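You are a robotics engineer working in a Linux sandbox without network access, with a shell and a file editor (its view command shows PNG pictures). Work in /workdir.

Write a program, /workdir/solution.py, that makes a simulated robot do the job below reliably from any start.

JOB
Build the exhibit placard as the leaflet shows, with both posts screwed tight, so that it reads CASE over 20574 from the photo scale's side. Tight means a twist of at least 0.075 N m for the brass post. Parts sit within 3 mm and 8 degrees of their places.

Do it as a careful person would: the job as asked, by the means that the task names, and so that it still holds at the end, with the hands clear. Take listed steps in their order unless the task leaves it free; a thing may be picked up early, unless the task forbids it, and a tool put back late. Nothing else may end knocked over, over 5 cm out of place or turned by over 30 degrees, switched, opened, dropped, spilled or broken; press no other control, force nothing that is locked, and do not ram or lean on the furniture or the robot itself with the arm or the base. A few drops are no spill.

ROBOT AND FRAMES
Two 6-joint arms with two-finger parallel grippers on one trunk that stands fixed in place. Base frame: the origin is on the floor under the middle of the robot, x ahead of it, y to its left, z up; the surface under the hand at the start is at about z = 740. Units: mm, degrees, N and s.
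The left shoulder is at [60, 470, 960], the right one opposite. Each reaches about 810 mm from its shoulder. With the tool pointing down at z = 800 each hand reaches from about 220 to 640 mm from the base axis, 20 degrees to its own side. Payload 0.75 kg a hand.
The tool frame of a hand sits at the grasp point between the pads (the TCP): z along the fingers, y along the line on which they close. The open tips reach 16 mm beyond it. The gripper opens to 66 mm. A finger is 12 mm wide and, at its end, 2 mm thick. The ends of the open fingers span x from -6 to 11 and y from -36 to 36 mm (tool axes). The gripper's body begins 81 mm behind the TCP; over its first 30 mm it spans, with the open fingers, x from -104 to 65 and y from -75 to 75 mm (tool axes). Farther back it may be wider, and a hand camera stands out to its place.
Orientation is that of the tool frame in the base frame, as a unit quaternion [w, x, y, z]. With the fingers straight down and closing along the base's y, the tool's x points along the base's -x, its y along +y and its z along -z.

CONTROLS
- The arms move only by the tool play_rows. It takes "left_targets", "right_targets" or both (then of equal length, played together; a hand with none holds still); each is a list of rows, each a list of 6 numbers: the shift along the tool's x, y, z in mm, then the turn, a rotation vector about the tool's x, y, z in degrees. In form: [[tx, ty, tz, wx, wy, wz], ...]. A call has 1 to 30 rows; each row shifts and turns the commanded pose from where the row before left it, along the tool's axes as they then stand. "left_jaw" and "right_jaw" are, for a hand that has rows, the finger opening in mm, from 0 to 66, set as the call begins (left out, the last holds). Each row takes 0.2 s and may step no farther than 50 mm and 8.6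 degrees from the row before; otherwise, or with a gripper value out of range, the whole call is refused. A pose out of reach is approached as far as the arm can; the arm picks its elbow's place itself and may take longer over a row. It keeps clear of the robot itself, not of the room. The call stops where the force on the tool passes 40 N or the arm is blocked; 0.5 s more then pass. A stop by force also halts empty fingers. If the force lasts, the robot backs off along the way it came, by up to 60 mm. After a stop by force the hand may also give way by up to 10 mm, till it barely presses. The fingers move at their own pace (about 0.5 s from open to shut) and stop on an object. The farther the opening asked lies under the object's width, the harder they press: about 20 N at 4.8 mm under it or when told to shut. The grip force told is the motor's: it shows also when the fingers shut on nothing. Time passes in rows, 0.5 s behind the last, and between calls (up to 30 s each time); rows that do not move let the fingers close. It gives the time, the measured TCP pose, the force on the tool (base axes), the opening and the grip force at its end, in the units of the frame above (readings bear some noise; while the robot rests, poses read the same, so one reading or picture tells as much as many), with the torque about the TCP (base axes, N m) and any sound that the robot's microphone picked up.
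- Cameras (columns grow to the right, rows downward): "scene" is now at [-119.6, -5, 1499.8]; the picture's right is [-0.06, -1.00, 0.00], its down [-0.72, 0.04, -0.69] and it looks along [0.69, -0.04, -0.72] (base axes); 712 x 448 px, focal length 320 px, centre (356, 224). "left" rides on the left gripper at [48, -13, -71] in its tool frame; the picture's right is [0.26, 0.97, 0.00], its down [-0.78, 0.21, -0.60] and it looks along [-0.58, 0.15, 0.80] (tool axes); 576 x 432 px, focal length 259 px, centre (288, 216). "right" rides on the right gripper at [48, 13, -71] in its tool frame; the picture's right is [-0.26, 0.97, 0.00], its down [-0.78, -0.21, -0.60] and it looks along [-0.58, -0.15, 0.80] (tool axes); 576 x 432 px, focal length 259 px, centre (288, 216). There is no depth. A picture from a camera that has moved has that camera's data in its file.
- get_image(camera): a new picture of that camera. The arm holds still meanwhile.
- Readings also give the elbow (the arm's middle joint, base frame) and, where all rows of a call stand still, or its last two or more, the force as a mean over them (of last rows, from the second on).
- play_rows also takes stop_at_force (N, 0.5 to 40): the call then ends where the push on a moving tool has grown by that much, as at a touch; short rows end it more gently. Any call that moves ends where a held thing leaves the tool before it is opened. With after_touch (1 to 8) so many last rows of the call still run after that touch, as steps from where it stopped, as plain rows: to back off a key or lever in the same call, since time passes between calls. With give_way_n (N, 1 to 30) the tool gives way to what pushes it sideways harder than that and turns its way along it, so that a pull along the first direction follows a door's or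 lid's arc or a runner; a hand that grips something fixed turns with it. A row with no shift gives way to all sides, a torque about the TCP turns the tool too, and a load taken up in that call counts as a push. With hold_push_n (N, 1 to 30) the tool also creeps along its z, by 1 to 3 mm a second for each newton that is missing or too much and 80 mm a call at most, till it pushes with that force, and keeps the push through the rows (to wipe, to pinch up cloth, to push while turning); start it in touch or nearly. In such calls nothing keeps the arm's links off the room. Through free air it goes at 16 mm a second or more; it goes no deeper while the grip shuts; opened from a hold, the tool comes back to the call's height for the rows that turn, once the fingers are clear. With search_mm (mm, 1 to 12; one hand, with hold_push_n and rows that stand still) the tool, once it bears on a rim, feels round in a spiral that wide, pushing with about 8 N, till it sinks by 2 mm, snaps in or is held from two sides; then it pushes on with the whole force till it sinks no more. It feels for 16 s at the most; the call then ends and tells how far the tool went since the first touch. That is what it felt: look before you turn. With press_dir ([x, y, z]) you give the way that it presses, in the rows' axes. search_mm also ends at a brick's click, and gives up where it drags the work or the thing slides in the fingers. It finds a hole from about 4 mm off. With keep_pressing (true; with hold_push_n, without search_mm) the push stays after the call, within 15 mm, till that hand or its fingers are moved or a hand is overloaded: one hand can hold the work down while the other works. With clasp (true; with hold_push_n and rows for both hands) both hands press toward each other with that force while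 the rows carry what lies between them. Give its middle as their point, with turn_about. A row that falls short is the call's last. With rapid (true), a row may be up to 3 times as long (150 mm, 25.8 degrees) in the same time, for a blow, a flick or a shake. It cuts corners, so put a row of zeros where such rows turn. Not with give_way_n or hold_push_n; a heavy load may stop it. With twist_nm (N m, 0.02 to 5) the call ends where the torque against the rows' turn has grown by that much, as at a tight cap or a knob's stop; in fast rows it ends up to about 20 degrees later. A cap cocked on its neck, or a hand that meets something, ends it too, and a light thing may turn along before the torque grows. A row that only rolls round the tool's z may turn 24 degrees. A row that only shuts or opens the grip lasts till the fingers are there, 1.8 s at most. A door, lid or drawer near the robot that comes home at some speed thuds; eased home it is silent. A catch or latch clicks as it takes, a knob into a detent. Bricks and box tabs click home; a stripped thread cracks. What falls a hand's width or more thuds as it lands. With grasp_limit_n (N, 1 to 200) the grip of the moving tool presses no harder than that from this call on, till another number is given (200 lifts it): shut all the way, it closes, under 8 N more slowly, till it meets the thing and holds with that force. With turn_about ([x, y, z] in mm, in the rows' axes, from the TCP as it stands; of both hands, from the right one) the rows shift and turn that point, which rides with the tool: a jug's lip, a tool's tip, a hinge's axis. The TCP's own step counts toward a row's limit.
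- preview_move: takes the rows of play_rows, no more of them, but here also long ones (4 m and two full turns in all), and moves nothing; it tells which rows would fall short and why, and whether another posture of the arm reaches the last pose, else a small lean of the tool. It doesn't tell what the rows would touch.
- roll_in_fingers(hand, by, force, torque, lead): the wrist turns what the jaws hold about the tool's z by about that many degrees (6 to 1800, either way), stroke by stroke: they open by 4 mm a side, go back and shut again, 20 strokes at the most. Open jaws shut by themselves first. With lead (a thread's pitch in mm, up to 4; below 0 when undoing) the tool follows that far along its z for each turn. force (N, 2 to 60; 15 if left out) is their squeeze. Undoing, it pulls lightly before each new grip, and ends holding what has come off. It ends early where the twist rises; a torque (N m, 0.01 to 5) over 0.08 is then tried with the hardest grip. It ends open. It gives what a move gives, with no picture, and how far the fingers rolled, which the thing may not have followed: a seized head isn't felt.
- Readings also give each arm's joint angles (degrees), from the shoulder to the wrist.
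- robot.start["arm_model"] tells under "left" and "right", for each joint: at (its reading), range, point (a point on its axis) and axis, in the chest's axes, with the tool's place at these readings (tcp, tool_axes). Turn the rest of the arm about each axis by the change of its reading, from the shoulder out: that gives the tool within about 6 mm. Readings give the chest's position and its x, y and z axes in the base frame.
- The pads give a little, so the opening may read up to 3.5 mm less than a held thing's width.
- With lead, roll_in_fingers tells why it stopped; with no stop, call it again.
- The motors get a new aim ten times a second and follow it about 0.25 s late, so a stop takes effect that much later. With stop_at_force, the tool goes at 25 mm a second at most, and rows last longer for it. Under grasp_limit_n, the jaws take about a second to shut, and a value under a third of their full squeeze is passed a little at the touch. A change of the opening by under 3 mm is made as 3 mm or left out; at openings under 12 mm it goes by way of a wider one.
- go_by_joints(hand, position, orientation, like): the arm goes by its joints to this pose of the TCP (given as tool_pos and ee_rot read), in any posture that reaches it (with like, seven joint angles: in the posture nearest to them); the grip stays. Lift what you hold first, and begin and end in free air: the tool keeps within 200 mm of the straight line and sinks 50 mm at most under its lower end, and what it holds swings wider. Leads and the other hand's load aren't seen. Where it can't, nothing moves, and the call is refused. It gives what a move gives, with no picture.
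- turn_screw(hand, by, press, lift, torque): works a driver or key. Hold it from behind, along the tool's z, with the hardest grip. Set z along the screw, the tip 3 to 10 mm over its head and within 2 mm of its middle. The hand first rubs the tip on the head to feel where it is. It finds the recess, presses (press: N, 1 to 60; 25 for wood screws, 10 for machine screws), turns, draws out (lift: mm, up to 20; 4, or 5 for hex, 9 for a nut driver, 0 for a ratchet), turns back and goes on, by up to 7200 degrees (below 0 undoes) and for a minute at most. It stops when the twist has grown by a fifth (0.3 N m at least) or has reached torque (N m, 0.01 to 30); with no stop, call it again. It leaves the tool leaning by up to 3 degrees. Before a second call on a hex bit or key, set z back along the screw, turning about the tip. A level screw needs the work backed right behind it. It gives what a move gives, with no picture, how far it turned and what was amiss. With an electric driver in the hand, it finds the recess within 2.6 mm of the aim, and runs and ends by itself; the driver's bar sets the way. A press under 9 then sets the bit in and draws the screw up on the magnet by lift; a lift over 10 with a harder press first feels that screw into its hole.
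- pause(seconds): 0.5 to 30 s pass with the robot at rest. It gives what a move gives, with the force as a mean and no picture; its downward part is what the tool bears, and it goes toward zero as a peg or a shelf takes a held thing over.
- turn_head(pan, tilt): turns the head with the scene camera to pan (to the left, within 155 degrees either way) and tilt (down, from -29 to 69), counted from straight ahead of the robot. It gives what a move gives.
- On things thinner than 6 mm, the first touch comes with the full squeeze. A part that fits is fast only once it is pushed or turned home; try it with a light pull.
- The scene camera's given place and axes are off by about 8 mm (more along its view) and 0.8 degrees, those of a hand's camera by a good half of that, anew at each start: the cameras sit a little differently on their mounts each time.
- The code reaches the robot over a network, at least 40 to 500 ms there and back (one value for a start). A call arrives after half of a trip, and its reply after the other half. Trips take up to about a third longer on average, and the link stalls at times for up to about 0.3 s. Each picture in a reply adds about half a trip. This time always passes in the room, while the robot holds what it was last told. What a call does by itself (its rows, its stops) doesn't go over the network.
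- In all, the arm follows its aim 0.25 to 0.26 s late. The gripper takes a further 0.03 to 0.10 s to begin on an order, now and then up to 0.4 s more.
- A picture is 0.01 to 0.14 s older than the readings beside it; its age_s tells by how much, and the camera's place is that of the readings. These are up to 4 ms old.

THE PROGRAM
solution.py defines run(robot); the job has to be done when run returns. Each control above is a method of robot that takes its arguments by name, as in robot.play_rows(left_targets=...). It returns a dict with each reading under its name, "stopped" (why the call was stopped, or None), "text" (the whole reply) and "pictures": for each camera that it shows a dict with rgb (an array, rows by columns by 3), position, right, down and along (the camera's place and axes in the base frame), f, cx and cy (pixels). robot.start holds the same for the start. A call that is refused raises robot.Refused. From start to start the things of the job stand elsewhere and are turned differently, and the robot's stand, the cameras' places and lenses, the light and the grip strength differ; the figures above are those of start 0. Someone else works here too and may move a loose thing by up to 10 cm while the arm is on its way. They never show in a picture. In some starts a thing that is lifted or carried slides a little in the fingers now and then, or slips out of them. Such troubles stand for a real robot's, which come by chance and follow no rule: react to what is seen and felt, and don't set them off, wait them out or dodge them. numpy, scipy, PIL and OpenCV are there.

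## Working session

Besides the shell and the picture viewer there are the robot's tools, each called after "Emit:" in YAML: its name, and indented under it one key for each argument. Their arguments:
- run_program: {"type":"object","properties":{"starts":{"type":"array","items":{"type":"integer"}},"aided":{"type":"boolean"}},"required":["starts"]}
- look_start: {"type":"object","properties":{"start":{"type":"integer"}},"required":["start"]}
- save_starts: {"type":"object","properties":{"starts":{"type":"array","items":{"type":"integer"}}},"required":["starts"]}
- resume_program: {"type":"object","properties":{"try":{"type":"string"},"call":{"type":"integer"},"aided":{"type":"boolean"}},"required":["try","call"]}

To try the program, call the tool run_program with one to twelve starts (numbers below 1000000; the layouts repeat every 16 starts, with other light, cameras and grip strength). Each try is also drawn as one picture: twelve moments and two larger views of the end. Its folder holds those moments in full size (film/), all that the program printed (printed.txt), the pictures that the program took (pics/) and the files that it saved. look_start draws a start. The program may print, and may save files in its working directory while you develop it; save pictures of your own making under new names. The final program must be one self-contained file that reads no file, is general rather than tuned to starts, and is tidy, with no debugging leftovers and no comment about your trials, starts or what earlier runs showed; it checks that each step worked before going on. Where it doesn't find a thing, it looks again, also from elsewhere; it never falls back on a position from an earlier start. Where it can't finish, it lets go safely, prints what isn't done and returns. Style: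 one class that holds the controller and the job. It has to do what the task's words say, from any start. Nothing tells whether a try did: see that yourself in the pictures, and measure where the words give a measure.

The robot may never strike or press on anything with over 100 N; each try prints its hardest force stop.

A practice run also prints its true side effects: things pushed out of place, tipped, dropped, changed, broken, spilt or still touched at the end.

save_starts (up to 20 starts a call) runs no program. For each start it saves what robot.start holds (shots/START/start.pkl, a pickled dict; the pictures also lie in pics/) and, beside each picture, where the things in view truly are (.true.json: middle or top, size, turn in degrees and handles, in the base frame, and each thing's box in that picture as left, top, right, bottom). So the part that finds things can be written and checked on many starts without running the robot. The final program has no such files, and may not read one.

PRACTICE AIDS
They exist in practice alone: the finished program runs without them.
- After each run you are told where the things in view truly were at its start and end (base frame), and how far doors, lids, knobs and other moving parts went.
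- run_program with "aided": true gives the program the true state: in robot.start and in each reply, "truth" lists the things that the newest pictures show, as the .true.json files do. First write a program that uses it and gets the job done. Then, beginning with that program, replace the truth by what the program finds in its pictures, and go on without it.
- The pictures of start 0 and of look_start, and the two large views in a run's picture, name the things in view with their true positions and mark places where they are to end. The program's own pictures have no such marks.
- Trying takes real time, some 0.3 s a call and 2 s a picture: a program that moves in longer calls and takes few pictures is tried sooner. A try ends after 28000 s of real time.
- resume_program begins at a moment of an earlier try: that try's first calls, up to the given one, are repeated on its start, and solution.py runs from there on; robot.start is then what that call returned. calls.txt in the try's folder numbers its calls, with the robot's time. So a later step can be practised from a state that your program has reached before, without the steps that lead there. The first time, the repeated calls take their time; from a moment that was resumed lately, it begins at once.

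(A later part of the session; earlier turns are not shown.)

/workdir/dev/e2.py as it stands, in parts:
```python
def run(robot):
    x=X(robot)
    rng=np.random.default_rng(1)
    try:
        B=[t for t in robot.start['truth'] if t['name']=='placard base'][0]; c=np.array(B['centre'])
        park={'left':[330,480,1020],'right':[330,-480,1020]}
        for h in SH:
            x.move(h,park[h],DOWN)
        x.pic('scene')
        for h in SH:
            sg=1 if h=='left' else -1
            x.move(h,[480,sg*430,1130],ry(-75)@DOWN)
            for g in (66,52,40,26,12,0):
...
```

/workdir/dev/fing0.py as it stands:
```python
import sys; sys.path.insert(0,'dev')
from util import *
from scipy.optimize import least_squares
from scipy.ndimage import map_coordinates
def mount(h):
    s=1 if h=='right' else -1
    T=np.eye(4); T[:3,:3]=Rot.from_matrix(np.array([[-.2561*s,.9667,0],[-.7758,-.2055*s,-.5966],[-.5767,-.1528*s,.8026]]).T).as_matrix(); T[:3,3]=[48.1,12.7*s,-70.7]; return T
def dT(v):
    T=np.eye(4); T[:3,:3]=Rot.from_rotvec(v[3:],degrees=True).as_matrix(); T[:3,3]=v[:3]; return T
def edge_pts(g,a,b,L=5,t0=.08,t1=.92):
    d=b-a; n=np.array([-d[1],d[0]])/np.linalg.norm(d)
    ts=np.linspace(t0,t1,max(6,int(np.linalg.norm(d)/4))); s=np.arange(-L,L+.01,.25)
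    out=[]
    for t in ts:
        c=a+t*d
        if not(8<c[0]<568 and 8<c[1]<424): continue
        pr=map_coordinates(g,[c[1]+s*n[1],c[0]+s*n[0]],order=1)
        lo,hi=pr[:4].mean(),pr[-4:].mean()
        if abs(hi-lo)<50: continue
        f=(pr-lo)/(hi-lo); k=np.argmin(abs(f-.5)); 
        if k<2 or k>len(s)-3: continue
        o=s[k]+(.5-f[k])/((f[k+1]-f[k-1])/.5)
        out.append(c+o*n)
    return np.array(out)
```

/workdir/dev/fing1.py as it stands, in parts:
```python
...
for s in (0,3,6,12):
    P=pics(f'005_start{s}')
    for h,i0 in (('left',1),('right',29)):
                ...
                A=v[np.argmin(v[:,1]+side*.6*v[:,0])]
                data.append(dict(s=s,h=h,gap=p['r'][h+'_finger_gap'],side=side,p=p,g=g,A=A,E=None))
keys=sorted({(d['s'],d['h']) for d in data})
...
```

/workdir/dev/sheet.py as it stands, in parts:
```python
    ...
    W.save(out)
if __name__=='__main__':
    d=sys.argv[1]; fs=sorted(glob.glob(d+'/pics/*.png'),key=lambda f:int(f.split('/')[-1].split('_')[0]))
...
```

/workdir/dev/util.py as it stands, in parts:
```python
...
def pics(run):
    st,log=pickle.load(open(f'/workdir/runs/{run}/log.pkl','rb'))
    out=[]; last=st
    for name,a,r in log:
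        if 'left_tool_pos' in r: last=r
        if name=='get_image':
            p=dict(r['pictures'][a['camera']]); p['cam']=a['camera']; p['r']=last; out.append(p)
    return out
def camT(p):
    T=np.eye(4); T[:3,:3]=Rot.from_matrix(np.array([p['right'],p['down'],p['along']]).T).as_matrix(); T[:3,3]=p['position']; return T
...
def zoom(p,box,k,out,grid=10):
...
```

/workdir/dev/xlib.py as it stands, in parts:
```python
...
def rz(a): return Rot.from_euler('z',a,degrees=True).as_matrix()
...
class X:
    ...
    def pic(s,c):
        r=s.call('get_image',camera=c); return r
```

View /workdir/v/a.png

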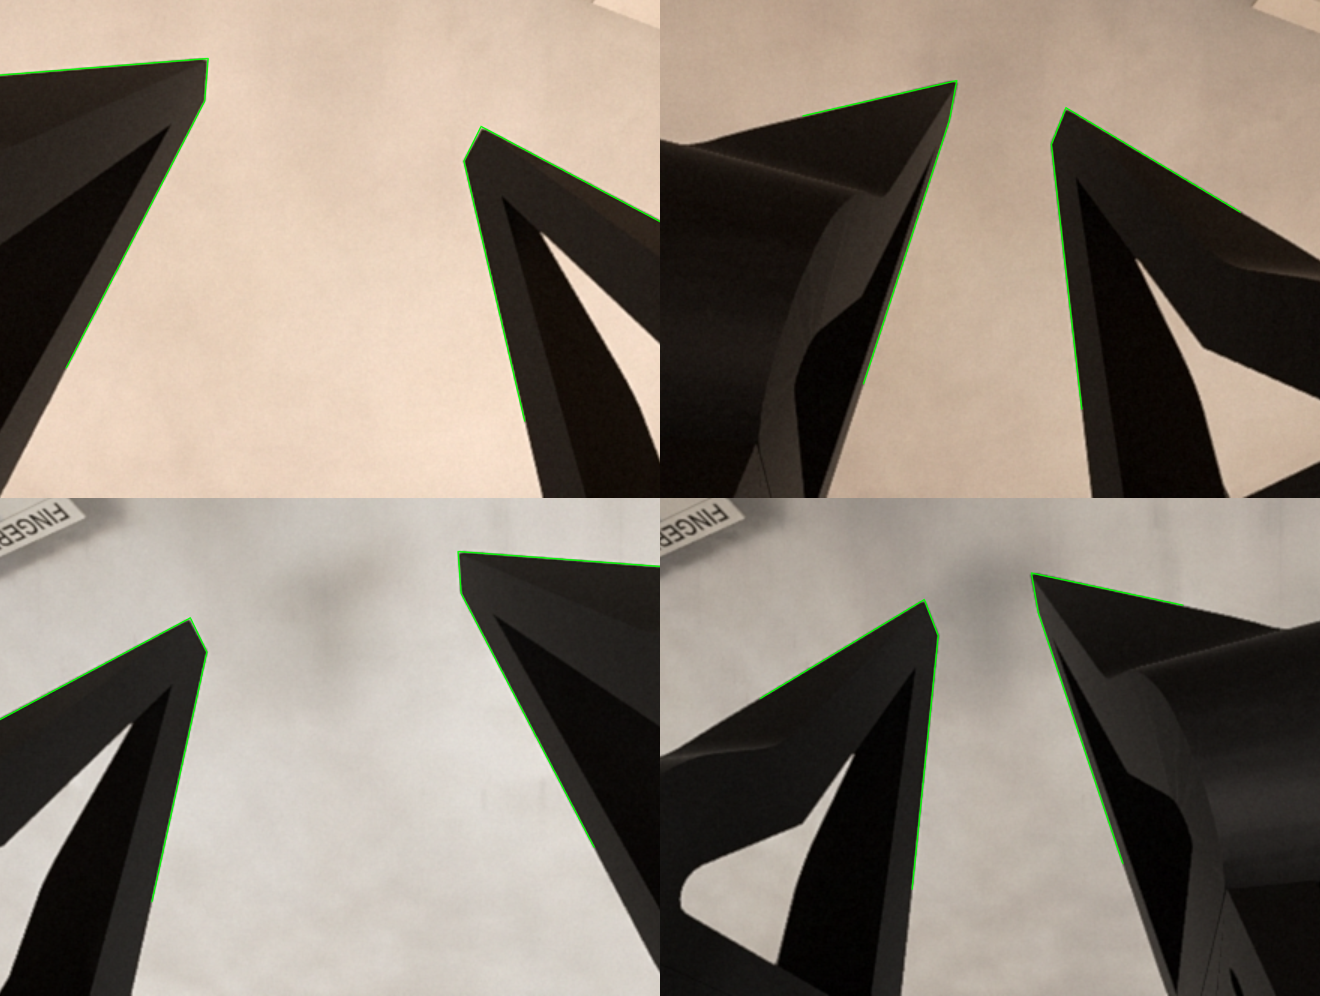

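```bash
cd /workdir; rm -f v/*.png; python3 - <<'EOF'
import sys; sys.path.insert(0,'dev')
from util import *
P=pics('004_start0')
def g(p): return {'rgb':(255*(p['rgb'][::-1,::-1]/255.)**.7).astype(np.uint8)}
a=zoom(g(P[7]),(170,290,370,390),7,None)
b=zoom(g(P[10]),(110,325,450,432),4,None)
c=zoom(g(P[22]),(380,280,576,400),7,None)
W=1400
pad=lambda i:np.pad(i,((0,0),(0,W-i.shape[1]),(0,0)))
cv2.imwrite('v/a.png',np.vstack([pad(a),pad(b),pad(c[:600])]))
EOF
```

```text
(no output)
```

View /workdir/v/a.png

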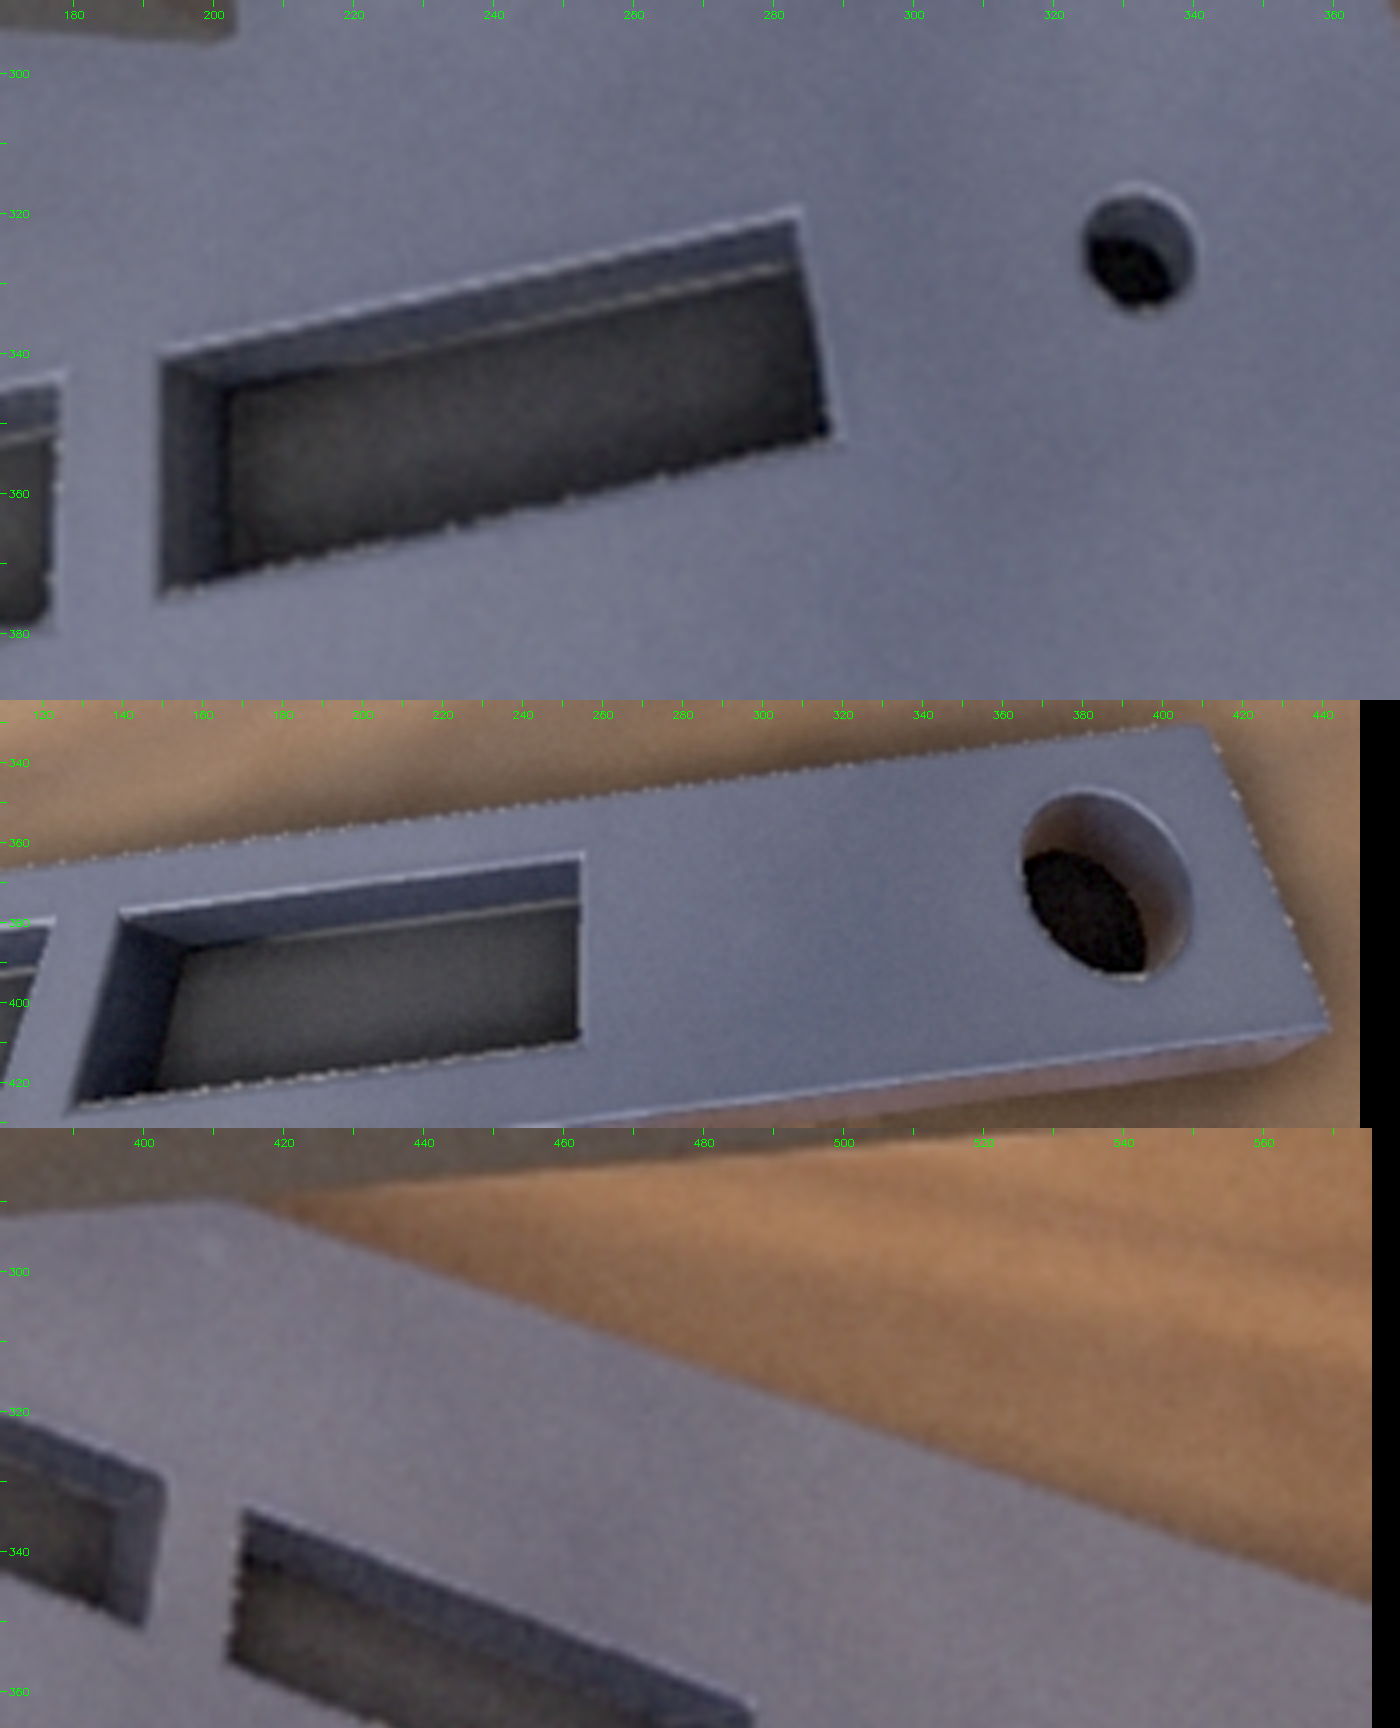

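```bash
cd /workdir; cat > dev/vis0.py <<'EOF'
import numpy as np, cv2
from scipy.spatial.transform import Rotation as Rot
def pose(R=np.eye(3),t=(0,0,0)):
    T=np.eye(4); T[:3,:3]=R; T[:3,3]=t; return T
def inv(T): return pose(T[:3,:3].T,-T[:3,:3].T@T[:3,3])
def apply(T,P): return np.asarray(P,float)@T[:3,:3].T+T[:3,3]
def twist(v): return pose(Rot.from_rotvec(v[3:],degrees=True).as_matrix(),v[:3])
def untwist(T): return np.r_[T[:3,3],Rot.from_matrix(T[:3,:3]).as_rotvec(degrees=True)]
BLUE,DARK,BRASS,WHITE,YELLOW=range(5)
TINT=np.array([[-1,0,1],[-.3,-.4,-.4],[.7,.3,-1],[0,.3,.7],[0,1,-1]],np.float32)
def pix(pic,Q): return Q[...,:2]/np.maximum(Q[...,2:],1e-3)*pic['f']+[pic['cx']-.5,pic['cy']-.5]
def seg(a,b,out,kind,step=2.5,trim=1.):
    a,b=np.array(a,float),np.array(b,float); L=np.linalg.norm(b-a); t=(b-a)/L
    s=np.linspace(trim,L-trim,max(2,int(L/step)))[:,None]
    return np.c_[a+s*t,np.tile(np.r_[t,out,kind],(len(s),1))]
def box_outline(lo,hi,eye,kind,step=2.5):
    b=np.array([lo,hi],float); seen=np.array([eye<b[0],eye>b[1]]); out=[]
    for k in range(3):
        i,j=(k+1)%3,(k+2)%3
        for u in (0,1):
            for v in (0,1):
                if seen[u,i]!=seen[v,j]:
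                    p=np.zeros(3); p[i]=b[u,i]; p[j]=b[v,j]; q=p.copy(); p[k]=b[0,k]; q[k]=b[1,k]
                    o=np.zeros(3); o[i]=2*u-1; o[j]=2*v-1
                    out.append(seg(p,q,o,kind,step))
    return np.vstack(out) if out else np.zeros((0,10))
def rect_edges(c,w,d,kind,step=2.5):
    x,y,z=c; k=[(-1,-1),(1,-1),(1,1),(-1,1)]; o=[(0,-1,0),(1,0,0),(0,1,0),(-1,0,0)]
    return np.vstack([seg((x+k[i][0]*w/2,y+k[i][1]*d/2,z),(x+k[i-3][0]*w/2,y+k[i-3][1]*d/2,z),o[i],kind,step) for i in range(4)])
def ring(c,r,kind,n=16):
    a=np.arange(n)*2*np.pi/n; o=np.c_[np.cos(a),np.sin(a),0*a]
    return np.c_[np.array(c)+r*o,-o[:,1],o[:,0],0*a,o,0*a+kind]
def sample(img,uv):
    sh=uv.shape[:-1]; m=uv.reshape(sh[0],-1,2).astype(np.float32)
    return cv2.remap(img,m[...,0],m[...,1],cv2.INTER_LINEAR,borderMode=cv2.BORDER_REPLICATE).reshape(sh+img.shape[2:])
def view(pic,T,E):
    Q=apply(T,E[:,:3]); uv=pix(pic,Q)
    t=pix(pic,Q+E[:,3:6]@T[:3,:3].T*.1)-uv; t/=np.linalg.norm(t,axis=1,keepdims=True)+1e-9
    n=np.c_[-t[:,1],t[:,0]]; o=pix(pic,Q+E[:,6:9]@T[:3,:3].T*.1)-uv
    n*=np.sign((n*o).sum(1))[:,None]
    h,w=pic['img'].shape[:2]
    ok=(Q[:,2]>15)&(uv[:,0]>3)&(uv[:,0]<w-4)&(uv[:,1]>3)&(uv[:,1]<h-4)
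    ok&=sample(pic['free'],uv[:,None])[:,0]>.5
    return Q,uv,n,ok
def find_edges(pic,uv,n,kind,L):
    s=np.arange(-L-1.5,L+1.51,.5); t=np.c_[-n[:,1],n[:,0]]
    g=uv[:,None,None]+s[None,:,None,None]*n[:,None,None]+np.array([-1.,0,1])[None,None,:,None]*t[:,None,None]
    c=sample(pic['img'],g).mean(2)
    f=np.einsum('nsc,nc->ns',c,TINT[kind])
    d=f[:,:-4]-f[:,4:]; s=s[2:-2]
    lum=c.mean(2); rel=d/(.5*(lum[:,:-4]+lum[:,4:])+15)
    peak=(d[:,1:-1]>=d[:,:-2])&(d[:,1:-1]>d[:,2:])
    sc=np.where(peak,np.minimum(rel[:,1:-1],.3+.1*rel[:,1:-1]),0)*np.exp(-.5*(s[1:-1]/L)**2)
    k=sc.argmax(1)+1; i=np.arange(len(k))
    a,b,c=d[i,k-1],d[i,k],d[i,k+1]
    off=s[k]+.25*(a-c)/np.minimum(a-2*b+c,-1e-6)
    good=(sc[i,k-1]>0)&(rel[i,k]>.07)
    return np.where(good,off,0),good*np.minimum(rel[i,k]/.25,1)
def coarse(pic,T,E,R):
    Q,uv,n,ok=view(pic,T,E)
    if ok.sum()<10: return T
    keep=np.flatnonzero(ok); keep=keep[::max(1,len(keep)//250)]
    uv,n,kind=uv[keep],n[keep],E[keep,9].astype(int)
    sm=cv2.GaussianBlur(pic['img'],(0,0),1.5); lum=sm.mean(2,keepdims=True)+15
    gx=cv2.Sobel(sm,cv2.CV_32F,1,0)/4/lum*pic['free'][...,None]; gy=cv2.Sobel(sm,cv2.CV_32F,0,1)/4/lum*pic['free'][...,None]
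    G=np.stack([gx@TINT.T,gy@TINT.T],-1); h,w=lum.shape[:2]
    r=np.arange(-R,R+1,2); S=np.stack(np.meshgrid(r,r),-1).reshape(-1,2); c=uv.mean(0); best=(-1,)
    for a in np.arange(-4.5,4.6,1.5):
      for z in (.96,1,1.04):
        M=z*Rot.from_euler('z',a,degrees=True).as_matrix()[:2,:2]
        p=np.round((uv-c)@M.T+c).astype(int)[:,None]+S
        g=G[np.clip(p[...,1],0,h-1),np.clip(p[...,0],0,w-1),kind[:,None]]
        sc=np.clip(-(g*n[:,None]).sum(2),0,.12).sum(0)
        k=sc.argmax()
        if sc[k]>best[0]: best=(sc[k],(uv-c)@M.T+c+S[k])
    tgt=best[1]; P=E[keep,:3]
    from scipy.optimize import least_squares
    o=least_squares(lambda v:np.r_[(pix(pic,apply(twist(v)@T,P))-tgt).ravel()/np.sqrt(len(P))/.5,v/[10,10,10,4,4,4]],np.zeros(6))
    return twist(o.x)@T
def track(pic,T,model,Ls=(8,5,3,2,2),sig=(10,10,10,4,4,4),R=0):
    T0=T.copy(); W=np.diag(1/np.array(sig,float)**2)
    if R: T=coarse(pic,T,model(inv(T)[:3,3]),R)
    for L in Ls:
        E=model(inv(T)[:3,3]); Q,uv,n,ok=view(pic,T,E)
        if ok.sum()<8: return None
        E,uv,n=E[ok],uv[ok],n[ok]
        off,w=find_edges(pic,uv,n,E[:,9].astype(int),L); tgt=uv+off[:,None]*n
        for it in range(4):
            Q=apply(T,E[:,:3]); r=((tgt-pix(pic,Q))*n).sum(1)
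            g=np.c_[n,-(n*Q[:,:2]).sum(1)/Q[:,2]]*pic['f']/Q[:,2:]
            J=np.c_[g,np.radians(np.cross(Q,g))]
            c=L*(.6,.4,.25,.2)[it]; ww=w/(1+(r/c)**2)**2
            H=J.T@(J*ww[:,None])+W
            T=twist(np.linalg.solve(H,J.T@(ww*r)-W@untwist(T@inv(T0))))@T
    inl=(w>0)&(abs(r)<1)
    return dict(T=T,H=H,E=E,tgt=tgt,n=n,w=w,r=r,inl=inl,frac=inl.mean(),rms=np.sqrt(np.mean(r[inl]**2)) if inl.any() else 9)
def draw(pic,fit,k=1,im=None):
    if im is None: im=cv2.resize(pic['rgb'][:,:,::-1],None,fx=k,fy=k)
    uv=(pix(pic,apply(fit['T'],fit['E'][:,:3]))+.5)*k-.5
    for u,i in zip(uv,fit['inl']): cv2.circle(im,tuple(np.round(u*8).astype(int).tolist()),5,(0,255,0) if i else (0,0,255),-1,cv2.LINE_AA,3)
    return im
EOF
cat > dev/base1.py <<'EOF'
from fing0 import *
from vis0 import *
import json
ME={(0,'left'):[-2.34,-2.9,5.96,-0.39,0.3,-0.28],(0,'right'):[-1.57,1.54,3.43,0.34,-0.13,0.09],(3,'left'):[5.37,4.42,-0.55,0,-0.58,-0.52],(3,'right'):[-2.11,-0.18,-3.41,0.03,-0.11,0.62],(6,'left'):[5.66,0.85,-8.71,-0.35,-0.33,-0.18],(6,'right'):[-7.85,-3.02,10.96,-0.12,0.21,0.28],(12,'left'):[0.18,-5.89,-7.33,-0.04,0.44,-0.57],(12,'right'):[5.86,-0.86,0.57,-0.11,0.08,0.28]}
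FING=np.array([[9.22,.42,20.06],[-.51,.05,18.31],[16.68,19.55,-20],[-20.1,5.47,-35]])
def mtrue(s,h):
    T=mount(h); e=np.array(ME[s,h]); T[:3,3]+=e[:3]; T[:3,:3]=dT(e)[:3,:3]@T[:3,:3]; return T
def prep(p,M,gap):
    p['img']=p['rgb'].astype(np.float32); m=np.ones(p['rgb'].shape[:2],np.uint8)
    for sd in (-1,1):
        Q=FING+[0,gap/2,0]; Q[:,1]*=sd; u=pix(p,apply(inv(M),Q))
        poly=[u[0],u[1],u[1]+(u[3]-u[1])*5,[288+sd*2000,2000],u[0]+(u[2]-u[0])*8]
        cv2.fillPoly(m,[np.array(poly,np.int32)],0)
    p['free']=cv2.erode(m,np.ones((9,9),np.uint8)).astype(np.float32)
G0=dict(H=24.,pitch=48.,sy=20.,sw=42.,sd=14.,hx=138.,hy=20.,hr=3.7,fx=104.,fy=-29.,fd=16.,fb=3.,fh=4.,kx=138.,ky=-35.,kr=4.,kh=1.)
def base_model(G):
    H=G['H']
    flat=[rect_edges((G['pitch']*i,G['sy'],H),G['sw'],G['sd'],DARK) for i in range(-2,3)]
    for s in (-1,1):
        flat+=[ring((s*G['hx'],G['hy'],H),G['hr'],DARK,12),ring((s*G['kx'],G['ky'],H+G['kh']),G['kr'],BRASS,12)]
    flat=np.vstack(flat)
    def model(eye):
        out=[flat,box_outline((-160,-55,0),(160,55,H),eye,BLUE)]
        x,y0,y1,b=G['fx'],G['fy']-G['fd'],G['fy']+G['fd'],G['fb']
        for lo,hi,ax in [((-x,y0),(x,y0+b),0),((-x,y1-b),(x,y1),0),((-x,y0),(-x+b,y1),1),((x-b,y0),(x,y1),1)]:
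            e=box_outline(lo+(H,),hi+(H+G['fh'],),eye,BRASS,2.5001)
            c=(lo[ax]+hi[ax])/2; half=(101,13)[ax]-4
            n=80 if ax==0 else 8
            e=e[abs(e[:,3+ax])>.5]
            for o in np.unique(e[:,6:9],axis=0):
                r=np.tile(e[(e[:,6:9]==o).all(1)][0],(n,1)); r[:,ax]=c+np.linspace(-half,half,n); out.append(r)
        return np.vstack(out)
    return model
def load():
    D=[]
    for s in (0,3,6,12):
        B=[t for t in json.load(open(f'shots/{s}/pics/000_scene.true.json'))['things'] if t['name']=='placard base'][0]
        TB=pose(rz(B['yaw']),B['centre'][:2]+[740])
        P=pics(f'005_start{s}')
        for h,i0 in (('left',7),('right',35)):
            for i in range(i0,i0+22):
                p=P[i]; M=mtrue(s,h); prep(p,M,p['r'][h+'_finger_gap'])
                tool=camT(p)@inv(mount(h))
                D.append(dict(s=s,h=h,i=i,p=p,tool=tool,M=M,TB=TB))
    return D
if __name__=='__main__':
    D=load(); m=base_model(G0); ims=[]
    import time; t=time.time()
    for d in D:
        d['fit']=track(d['p'],inv(d['tool']@d['M'])@d['TB'],m,R=36)
        f=d['fit']
        if f and d['s']==0 and d['i']%4==0: ims.append(draw(d['p'],f))
    print(time.time()-t,[ (round(d['fit']['frac'],1) if d['fit'] else 0) for d in D].__repr__().replace('np.float64','').replace('(','').replace(')',''))
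    pickle.dump([d['fit'] for d in D],open('dev/fits1.pkl','wb'))
    cv2.imwrite('v/a.png',np.vstack([np.hstack(ims[i:i+3]) for i in (0,3,6)]))
EOF
rm -f v/a.png; cd /workdir; PYTHONPATH=dev python3 dev/base1.py
```

```text
Traceback (most recent call last):
  File "/workdir/dev/base1.py", line 1, in <module>
    from fing0 import *
  File "/workdir/dev/fing0.py", line 2, in <module>
    from util import *
  File "/workdir/dev/util.py", line 1, in <module>
    import sys,pickle,glob,numpy as np,cv2
ModuleNotFoundError: No module named 'cv2'
```

View /workdir/v/a.png

```text
The path /workdir/v/a.png does not exist. Please provide a valid path.
```

```bash
cd /workdir; python3 dev/base1.py
```

```text
86.48802661895752 [0.9, 0.8, 0.9, 1.0, 1.0, 1.0, 1.0, 0.8, 0.8, 1.0, 0.7, 0.9, 0.8, 0.9, 0.9, 1.0, 0.7, 0.8, 0.8, 0.8, 0.9, 0.8, 0.9, 1.0, 1.0, 0.9, 1.0, 0.9, 0.9, 0.9, 0.9, 1.0, 0.8, 0.9, 0.9, 0.9, 0.9, 1.0, 1.0, 1.0, 0.9, 0.8, 0.8, 0.7, 0.9, 0.8, 0.9, 1.0, 1.0, 1.0, 1.0, 0.8, 0.8, 1.0, 0.8, 0.9, 0.7, 1.0, 1.0, 1.0, 0.8, 0.8, 0.9, 0.8, 0.9, 0.7, 0.9, 1.0, 1.0, 1.0, 1.0, 0.9, 0.8, 1.0, 1.0, 1.0, 1.0, 0.8, 0.9, 1.0, 1.0, 0.9, 1.0, 1.0, 1.0, 0.9, 0.9, 0.8, 1.0, 0.8, 0.9, 1.0, 1.0, 1.0, 1.0, 0.9, 0.8, 0.8, 1.0, 0.8, 0.9, 0.9, 0.8, 0.8, 0.9, 0.9, 1.0, 1.0, 0.9, 0.7, 0.9, 1.0, 1.0, 0.7, 1.0, 0.9, 0.8, 1.0, 0.9, 0.8, 0.7, 1.0, 0.9, 0.7, 0.6, 0.9, 1.0, 0, 1.0, 0.8, 0.8, 0, 0.8, 0.9, 0.9, 0.9, 0.9, 0.9, 1.0, 1.0, 1.0, 0.8, 1.0, 0.9, 1.0, 0.9, 0.9, 0.9, 0.9, 0.9, 0.9, 0.7, 0.9, 0.9, 0.9, 0.9, 1.0, 1.0, 0.9, 0.9, 0.7, 0.9, 0.9, 0.9, 0.8, 1.0, 0.9, 0.8, 0.8, 0.7, 0.7, 0.9, 1.0, 1.0, 1.0, 1.0]
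```

View /workdir/v/a.png

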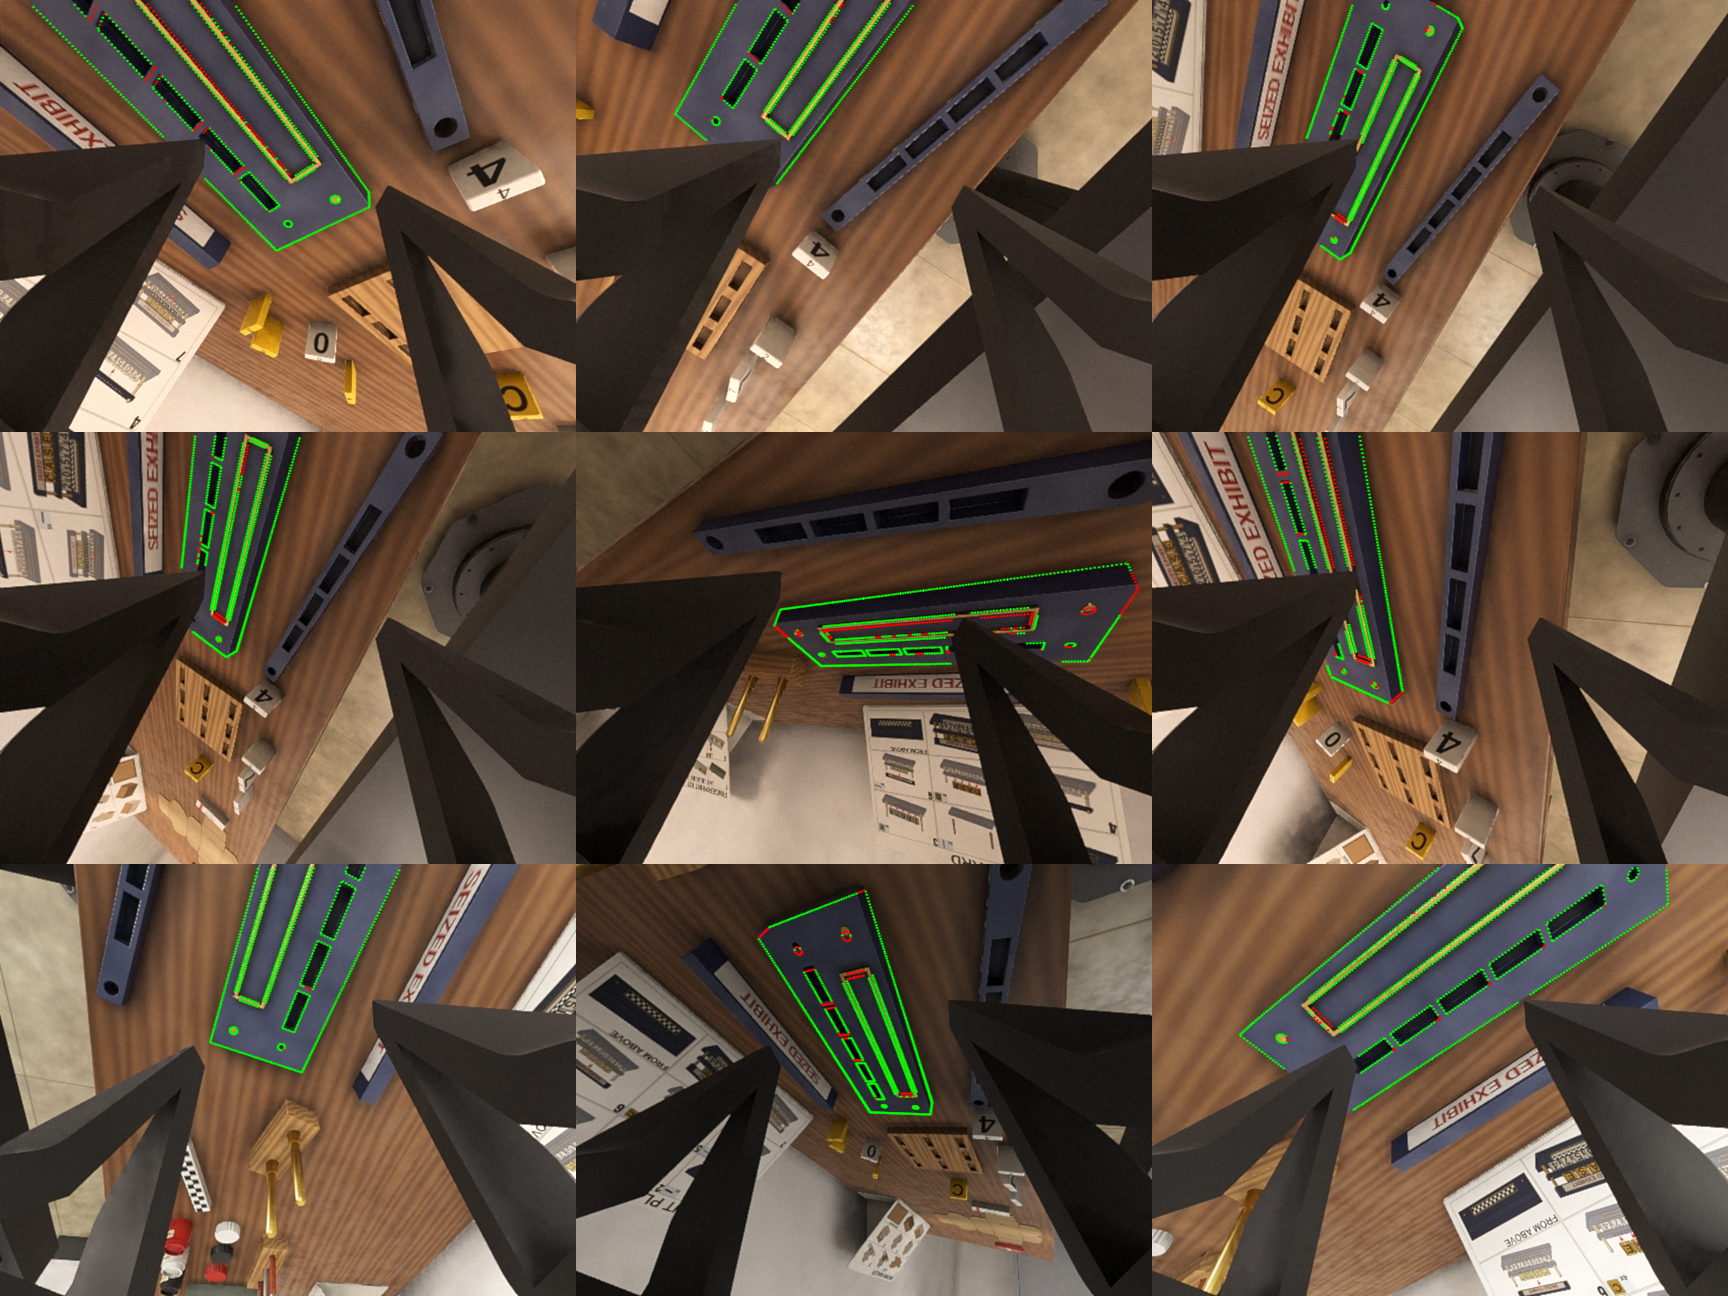

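```bash
cd /workdir; cat > dev/base2.py <<'EOF'
from base1 import *
import os
def bundle(D,G,make,names,rounds=4,extra=True):
    for rnd in range(rounds):
        A=np.zeros((len(names)+4,)*2); b=np.zeros(len(names)+4); allr=[]
        for d in D:
            if not d['fit'] or d['fit']['frac']<.6: continue
            p=d['p']; m=make(G); f=d['fit']=track(p,d['fit']['T'],m,Ls=(3,2),sig=(50,50,50,20,20,20))
            if not f: continue
            T=f['T']; eye=inv(T)[:3,3]; E=m(eye); Q,uv,n,ok=view(p,T,E); E,Q,uv,n=E[ok],Q[ok],uv[ok],n[ok]
            off,w=find_edges(p,uv,n,E[:,9].astype(int),2); w=w/(1+(off/.6)**2)**2
            g=np.c_[n,-(n*Q[:,:2]).sum(1)/Q[:,2]]*p['f']/Q[:,2:]; J=np.c_[g,np.radians(np.cross(Q,g))]
            K=[]
            for k in names:
                G2=dict(G); G2[k]+=1e-4; E2=make(G2)(eye)
                if len(E2)!=len(ok): K=None; break
                K.append(((pix(p,apply(T,E2[ok,:3]))-uv)*n).sum(1)/1e-4)
            if K is None: continue
            c=uv-[p['cx']-.5,p['cy']-.5]; rad=(c*n).sum(1)
            K=np.c_[np.array(K).T,rad/p['f'],rad*(c**2).sum(1)/p['f']**2,n[:,0],n[:,1]]
            Hi=np.linalg.inv(J.T@(J*w[:,None])+1e-6*np.eye(6)); C=J.T@(K*w[:,None])
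            A+=K.T@(K*w[:,None])-C.T@Hi@C; b+=K.T@(w*off)-C.T@Hi@(J.T@(w*off)); allr.append(off[w>.1])
        full=np.linalg.solve(A+1e-3*np.eye(len(A)),b); N=len(names); dx=np.linalg.solve(A[:N,:N]+1e-1*np.eye(N),b[:N])
        for k,v in zip(names,dx): G[k]+=1.3*v
        print({k:round(float(G[k]),2) for k in names},'df,k1,dcx,dcy',np.round(full[-4:],3),'rms',np.std(np.concatenate(allr)).round(3))
    return G
if __name__=='__main__':
    D=load()
    for d,f in zip(D,pickle.load(open('dev/fits1.pkl','rb'))): d['fit']=f
    G=dict(G0); G['sw']=41.9; G['sd']=13.9
    G=bundle(D,G,base_model,list(G),5)
    pickle.dump((G,[d['fit'] for d in D]),open('dev/fits2.pkl','wb'))
EOF
export OMP_NUM_THREADS=1; time python3 dev/base2.py
```

```text
{'H': 23.27, 'pitch': 48.02, 'sy': 19.72, 'sw': 41.44, 'sd': 13.4, 'hx': 138.16, 'hy': 19.68, 'hr': 3.32, 'fx': 104.19, 'fy': -29.02, 'fd': 15.95, 'fb': 2.89, 'fh': 3.77, 'kx': 138.19, 'ky': -35.38, 'kr': 3.76, 'kh': 0.56} df,k1,dcx,dcy [ 0.206  0.     0.023 -0.276] rms 0.325
{'H': 22.61, 'pitch': 48.03, 'sy': 19.63, 'sw': 41.3, 'sd': 13.3, 'hx': 138.19, 'hy': 19.59, 'hr': 3.24, 'fx': 104.32, 'fy': -29.03, 'fd': 15.9, 'fb': 2.78, 'fh': 3.81, 'kx': 138.33, 'ky': -35.44, 'kr': 3.7, 'kh': 0.28} df,k1,dcx,dcy [ 0.384  0.    -0.035 -0.199] rms 0.291
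{'H': 22.24, 'pitch': 48.05, 'sy': 19.6, 'sw': 41.27, 'sd': 13.28, 'hx': 138.22, 'hy': 19.56, 'hr': 3.22, 'fx': 104.41, 'fy': -29.03, 'fd': 15.86, 'fb': 2.71, 'fh': 3.88, 'kx': 138.38, 'ky': -35.44, 'kr': 3.68, 'kh': 0.15} df,k1,dcx,dcy [ 0.463  0.001  0.035 -0.065] rms 0.277
{'H': 22.1, 'pitch': 48.07, 'sy': 19.59, 'sw': 41.27, 'sd': 13.26, 'hx': 138.23, 'hy': 19.54, 'hr': 3.21, 'fx': 104.45, 'fy': -29.04, 'fd': 15.83, 'fb': 2.66, 'fh': 3.95, 'kx': 138.39, 'ky': -35.43, 'kr': 3.68, 'kh': 0.1} df,k1,dcx,dcy [ 0.454  0.001  0.028 -0.093] rms 0.273
{'H': 22.06, 'pitch': 48.07, 'sy': 19.59, 'sw': 41.27, 'sd': 13.26, 'hx': 138.23, 'hy': 19.54, 'hr': 3.21, 'fx': 104.46, 'fy': -29.04, 'fd': 15.82, 'fb': 2.63, 'fh': 4.0, 'kx': 138.39, 'ky': -35.43, 'kr': 3.68, 'kh': 0.1} df,k1,dcx,dcy [ 0.462  0.001  0.026 -0.087] rms 0.272
real	0m45.353s
user	0m44.012s
sys	0m1.212s
```

```bash
cd /workdir; cat > dev/kin1.py <<'EOF'
from base1 import *
D=load(); G,F=pickle.load(open('dev/fits2.pkl','rb'))
out=[]
for d,f in zip(D,F):
    if not f or f['frac']<.7: continue
    C=np.linalg.inv(f['H']); 
    st,log=None,None
    out.append(dict(s=d['s'],h=d['h'],i=d['i'],tool=d['tool'],M=d['M'],TB=d['TB'],T=f['T'],H=f['H'],q=d['p']['r'][d['h']+'_joint angles'],F=d['p']['r'][d['h']+'_force'],tq=d['p']['r'][d['h']+'_ft_torque']))
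pickle.dump(out,open('dev/kin.pkl','wb'))
np.set_printoptions(suppress=True,linewidth=200,precision=1)
for o in out:
    if (o['s'],o['h']) in ((0,'left'),(3,'right')):
        true=o['TB']@inv(o['T'])@inv(o['M'])
        e=untwist(inv(o['tool'])@true)
        print(o['s'],o['h'],np.array(o['q'])[[0,1,3,4,5,6]],'tool',e,'world',true[:3,3]-o['tool'][:3,3],o['tool'][:3,:3]@e[3:])
EOF
python3 dev/kin1.py
```

```text
0 left [ 43.7  41.8  71.4  23.5  40.4 -12.9] tool [ 0.4  2.3 -4.5  0.9 -0.6 -1.8] world [0.5 4.1 3. ] [-1.3  1.   1.3]
0 left [53.9 29.1 82.7 -4.9 54.9 83.3] tool [ 0.3  4.9 -1.   0.1  0.7 -1.8] world [-2.6  4.2 -0.1] [-0.8  0.8  1.6]
0 left [ 54.6  45.2  62.4   2.9  45.8 -29.3] tool [ 2.7  2.3 -4.2  1.4  0.  -2.1] world [1.1 4.5 3. ] [-0.6  2.   1.3]
0 left [ 54.8  43.9  42.4  -5.6  86.4 -54.9] tool [ 1.7 -6.4 -0.2  0.4 -1.2 -0.9] world [-5.4  3.8 -0.8] [-1.2  0.8  0.7]
0 left [ 63.4  35.   65.3 -11.9  57.1 123.9] tool [-2.8  5.4 -0.7 -0.3 -0.  -1.6] world [-2.7  5.1 -1.7] [-0.4  0.7  1.5]
0 left [ 61.5  18.7  92.3 -12.   49.9 174.9] tool [-7.1  2.3 -1.  -0.5 -0.1 -1.9] world [-4.2  6.  -1.6] [-0.6  0.9  1.6]
0 left [ 60.5  18.4  92.4 -10.5  49.4 175.1] tool [-7.5  1.9 -0.5 -0.4 -0.  -1.8] world [-4.   6.2 -2.2] [-0.6  0.8  1.6]
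0 left [ 60.   32.   70.3 -15.2  77.1  78.6] tool [ 3.2  4.5 -0.2 -0.   1.2 -1.5] world [-4.2  3.5 -0.4] [-0.6  1.   1.5]
0 left [ 69.8  19.5 106.1 -22.5  31.5 107.1] tool [-0.8  5.9  1.4 -0.4 -0.7 -2.2] world [-0.5  5.  -3.5] [-0.2  0.2  2.3]
0 left [ 74.8  35.2  58.9 -21.3  67.8 175.4] tool [-6.9  4.3  0.7 -0.4 -0.6 -1.4] world [-3.9  5.9 -4. ] [-0.1  0.8  1.4]
0 left [ 69.3  30.6  85.3 -36.8  40.6  16. ] tool [ 6.6  1.   0.  -0.1  0.7 -2. ] world [ 0.1  6.3 -2.2] [-0.4  0.7  1.9]
0 left [ 63.   34.8  70.7  -5.6  52.9 115.6] tool [-2.4  4.8 -0.4 -0.1  0.1 -1.7] world [-2.   4.7 -1.6] [-0.4  0.6  1.5]
0 left [ 73.8  56.1  37.  -34.4  75.6 110.3] tool [-0.5  5.8  1.7 -1.2  0.3 -1.4] world [-1.   5.1 -3.1] [-0.1  0.9  1.6]
0 left [ 82.5  41.9  53.7 -34.   79.6 175. ] tool [-4.5  7.4  3.  -0.5 -1.2 -1.3] world [-4.3  4.7 -6.6] [0.3 0.5 1.8]
0 left [ 67.1  28.3  68.3 -11.7  64.3 -15.3] tool [ 5.1 -5.  -0.6  0.5 -0.2 -1.4] world [-5.1  4.6 -2.1] [-0.6  0.8  1.1]
0 left [ 83.2  35.3  65.  -31.2  66.8 102.6] tool [ 5.1  6.2  4.4 -0.9 -0.4 -1.6] world [-2.8  4.  -7.8] [0.1 0.1 1.9]
0 left [ 84.3  44.7  66.  -44.6  69.3  20.2] tool [ 6.2 -3.1  2.8  0.5  1.3 -1.5] world [-1.1  5.5 -4.9] [-0.1  0.7  1.9]
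0 left [ 67.7  20.2 103.3 -15.1  31.7  35.4] tool [ 4.9  3.3  0.7 -0.3 -0.1 -1.9] world [-0.8  5.1 -3. ] [-0.5  0.4  1.9]
0 left [ 71.9  34.1  66.7 -15.   71.4 168.3] tool [-4.8  3.7 -0.1 -1.  -0.3 -1.5] world [-3.8  4.6 -1.2] [-0.1  1.1  1.4]
0 left [ 68.8  29.3  86.4 -19.2  32.5  34.3] tool [ 3.9  4.1 -0.7 -0.3  0.1 -1.9] world [ 0.6  5.4 -1.8] [-0.4  0.7  1.8]
0 left [ 71.   30.4  73.6 -12.7  65.4 -23.5] tool [ 3.9 -5.1  1.3  0.7 -0.3 -1.3] world [-3.9  4.4 -2.8] [-0.5  0.9  1.1]
0 left [ 80.1  33.2  87.3 -39.7  51.2 165.9] tool [-3.5  4.6  2.9 -0.6 -1.5 -2.2] world [-0.3  4.6 -4.5] [0.2 0.2 2.7]
3 right [ 48.7  20.4 104.4  -0.5  21.8  97.3] tool [-6.6 -3.5 -2.9 -0.8  0.2  0.1] world [ 1.1 -7.9  0.1] [ 0.7 -0.4 -0. ]
3 right [ 45.3  29.4  67.4   1.5  77.  102.1] tool [-2.8 -2.6 -0.9 -0.4  1.  -0.7] world [-0.7 -3.8  0.5] [1.  0.1 0.8]
3 right [ 52.2  43.2  43.2  -3.3  88.5 107.1] tool [-0.5 -3.5 -0.1 -0.4  0.3 -0.9] world [-2.6 -2.4 -0.3] [ 0.4 -0.2  1. ]
3 right [49.  34.9 78.9 -8.9 56.6 92.3] tool [-2.9 -3.1 -0.4 -0.8  0.3 -0.2] world [ 0.2 -4.2  0.3] [ 0.7 -0.2  0.3]
3 right [ 60.7  38.7  58.2 -18.6  71.4  -8.6] tool [ 1.2  2.1 -1.1 -0.7 -0.5 -0.5] world [-2.5 -0.6  0.1] [0.5 0.5 0.7]
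3 right [ 57.5   2.8 114.3 -21.7  46.6 -12.1] tool [ 4.6  2.7 -1.8 -0.4 -0.5 -0. ] world [-3.7 -4.3 -0.1] [0.5 0.3 0.3]
3 right [48.8 24.9 89.5  0.3 46.7 52.3] tool [-1.3 -3.2 -2.1 -0.8 -0.1 -0. ] world [ 0.7 -3.7  1.4] [ 0.7 -0.2  0.1]
3 right [  45.9   25.7   87.2    8.4   53.1 -105.6] tool [-1.3  1.9 -1.8  0.7 -0.6 -0.3] world [-2.2 -1.3  1.4] [0.9 0.1 0.4]
3 right [ 48.9  53.1  35.6  -2.   83.3 -22.8] tool [-1.  -1.  -1.9 -1.2 -1.  -0.8] world [1.  0.5 2.1] [1.2 0.7 1. ]
3 right [43.1 14.9 98.7 11.8 49.3 41. ] tool [-0.6 -3.1 -2.3 -1.1 -0.3 -0.2] world [ 0.1 -3.7  1.2] [ 1.  -0.5  0.2]
3 right [49.5 38.5 64.  -1.  69.1 71.5] tool [-2.  -2.4 -2.1 -0.9  0.7 -0.5] world [ 0.8 -3.1  1.9] [1.  0.3 0.6]
3 right [ 51.7  33.1  86.3 -18.6  37.4  82.5] tool [-2.9 -4.2 -1.9 -0.5  0.1  0.1] world [ 0.8 -5.3  1.3] [ 0.5 -0.   0.1]
3 right [49.7 27.1 82.  -3.3 56.  80.7] tool [-2.8 -2.8 -1.9 -0.6  0.7 -0.1] world [ 0.7 -4.1  1.4] [0.8 0.2 0.4]
3 right [46.5 16.3 89.8  0.3 61.9 66.5] tool [-1.3 -3.8 -1.2 -1.1  0.4 -0.4] world [-0.2 -4.1  0.5] [ 1.1 -0.1  0.5]
3 right [ 56.2  23.4  87.4 -16.2  43.7 -21.5] tool [ 1.4  1.  -2.6 -0.5 -0.3  0.1] world [-2.  -1.9  1.5] [0.3 0.5 0.2]
3 right [47.3 34.  82.2 -6.5 42.3 10.6] tool [-0.3 -2.7 -1.8 -0.7 -0.6  0. ] world [ 1.4 -2.3  1.8] [ 0.8 -0.   0.3]
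3 right [ 59.7  40.3  51.2  -9.6  75.2 -52.7] tool [ 0.4  0.6 -2.6 -1.  -1.3 -0.6] world [-1.1 -0.9  2.3] [0.6 1.3 0.9]
3 right [ 47.1  29.6  79.2   2.3  62.1 -31.6] tool [-0.6 -1.  -2.5 -0.8 -0.7 -0.2] world [0.9 0.  2.6] [0.9 0.6 0.3]
3 right [ 46.9  29.7  81.2  -3.1  54.2 -36.7] tool [ 0.3  0.4 -1.3 -0.2 -1.  -0.2] world [-0.7 -0.5  1.1] [0.9 0.1 0.4]
3 right [48.1 25.8 90.7 -0.7 50.  56. ] tool [-1.8 -3.  -1.9 -0.8  0.  -0. ] world [ 1.1 -3.5  1.5] [ 0.8 -0.1  0.1]
3 right [ 53.3  54.6  44.8  -5.8  62.2 -36.9] tool [-0.5 -2.2 -1.8 -1.6 -0.8 -0.2] world [1.7 0.1 2.4] [0.6 1.6 0.7]
3 right [ 54.8  26.1 100.5 -37.2  32.9 111. ] tool [-4.  -5.3 -1.2 -0.1  0.3  0.2] world [ 0.6 -6.7  0.6] [ 0.3  0.3 -0. ]
```

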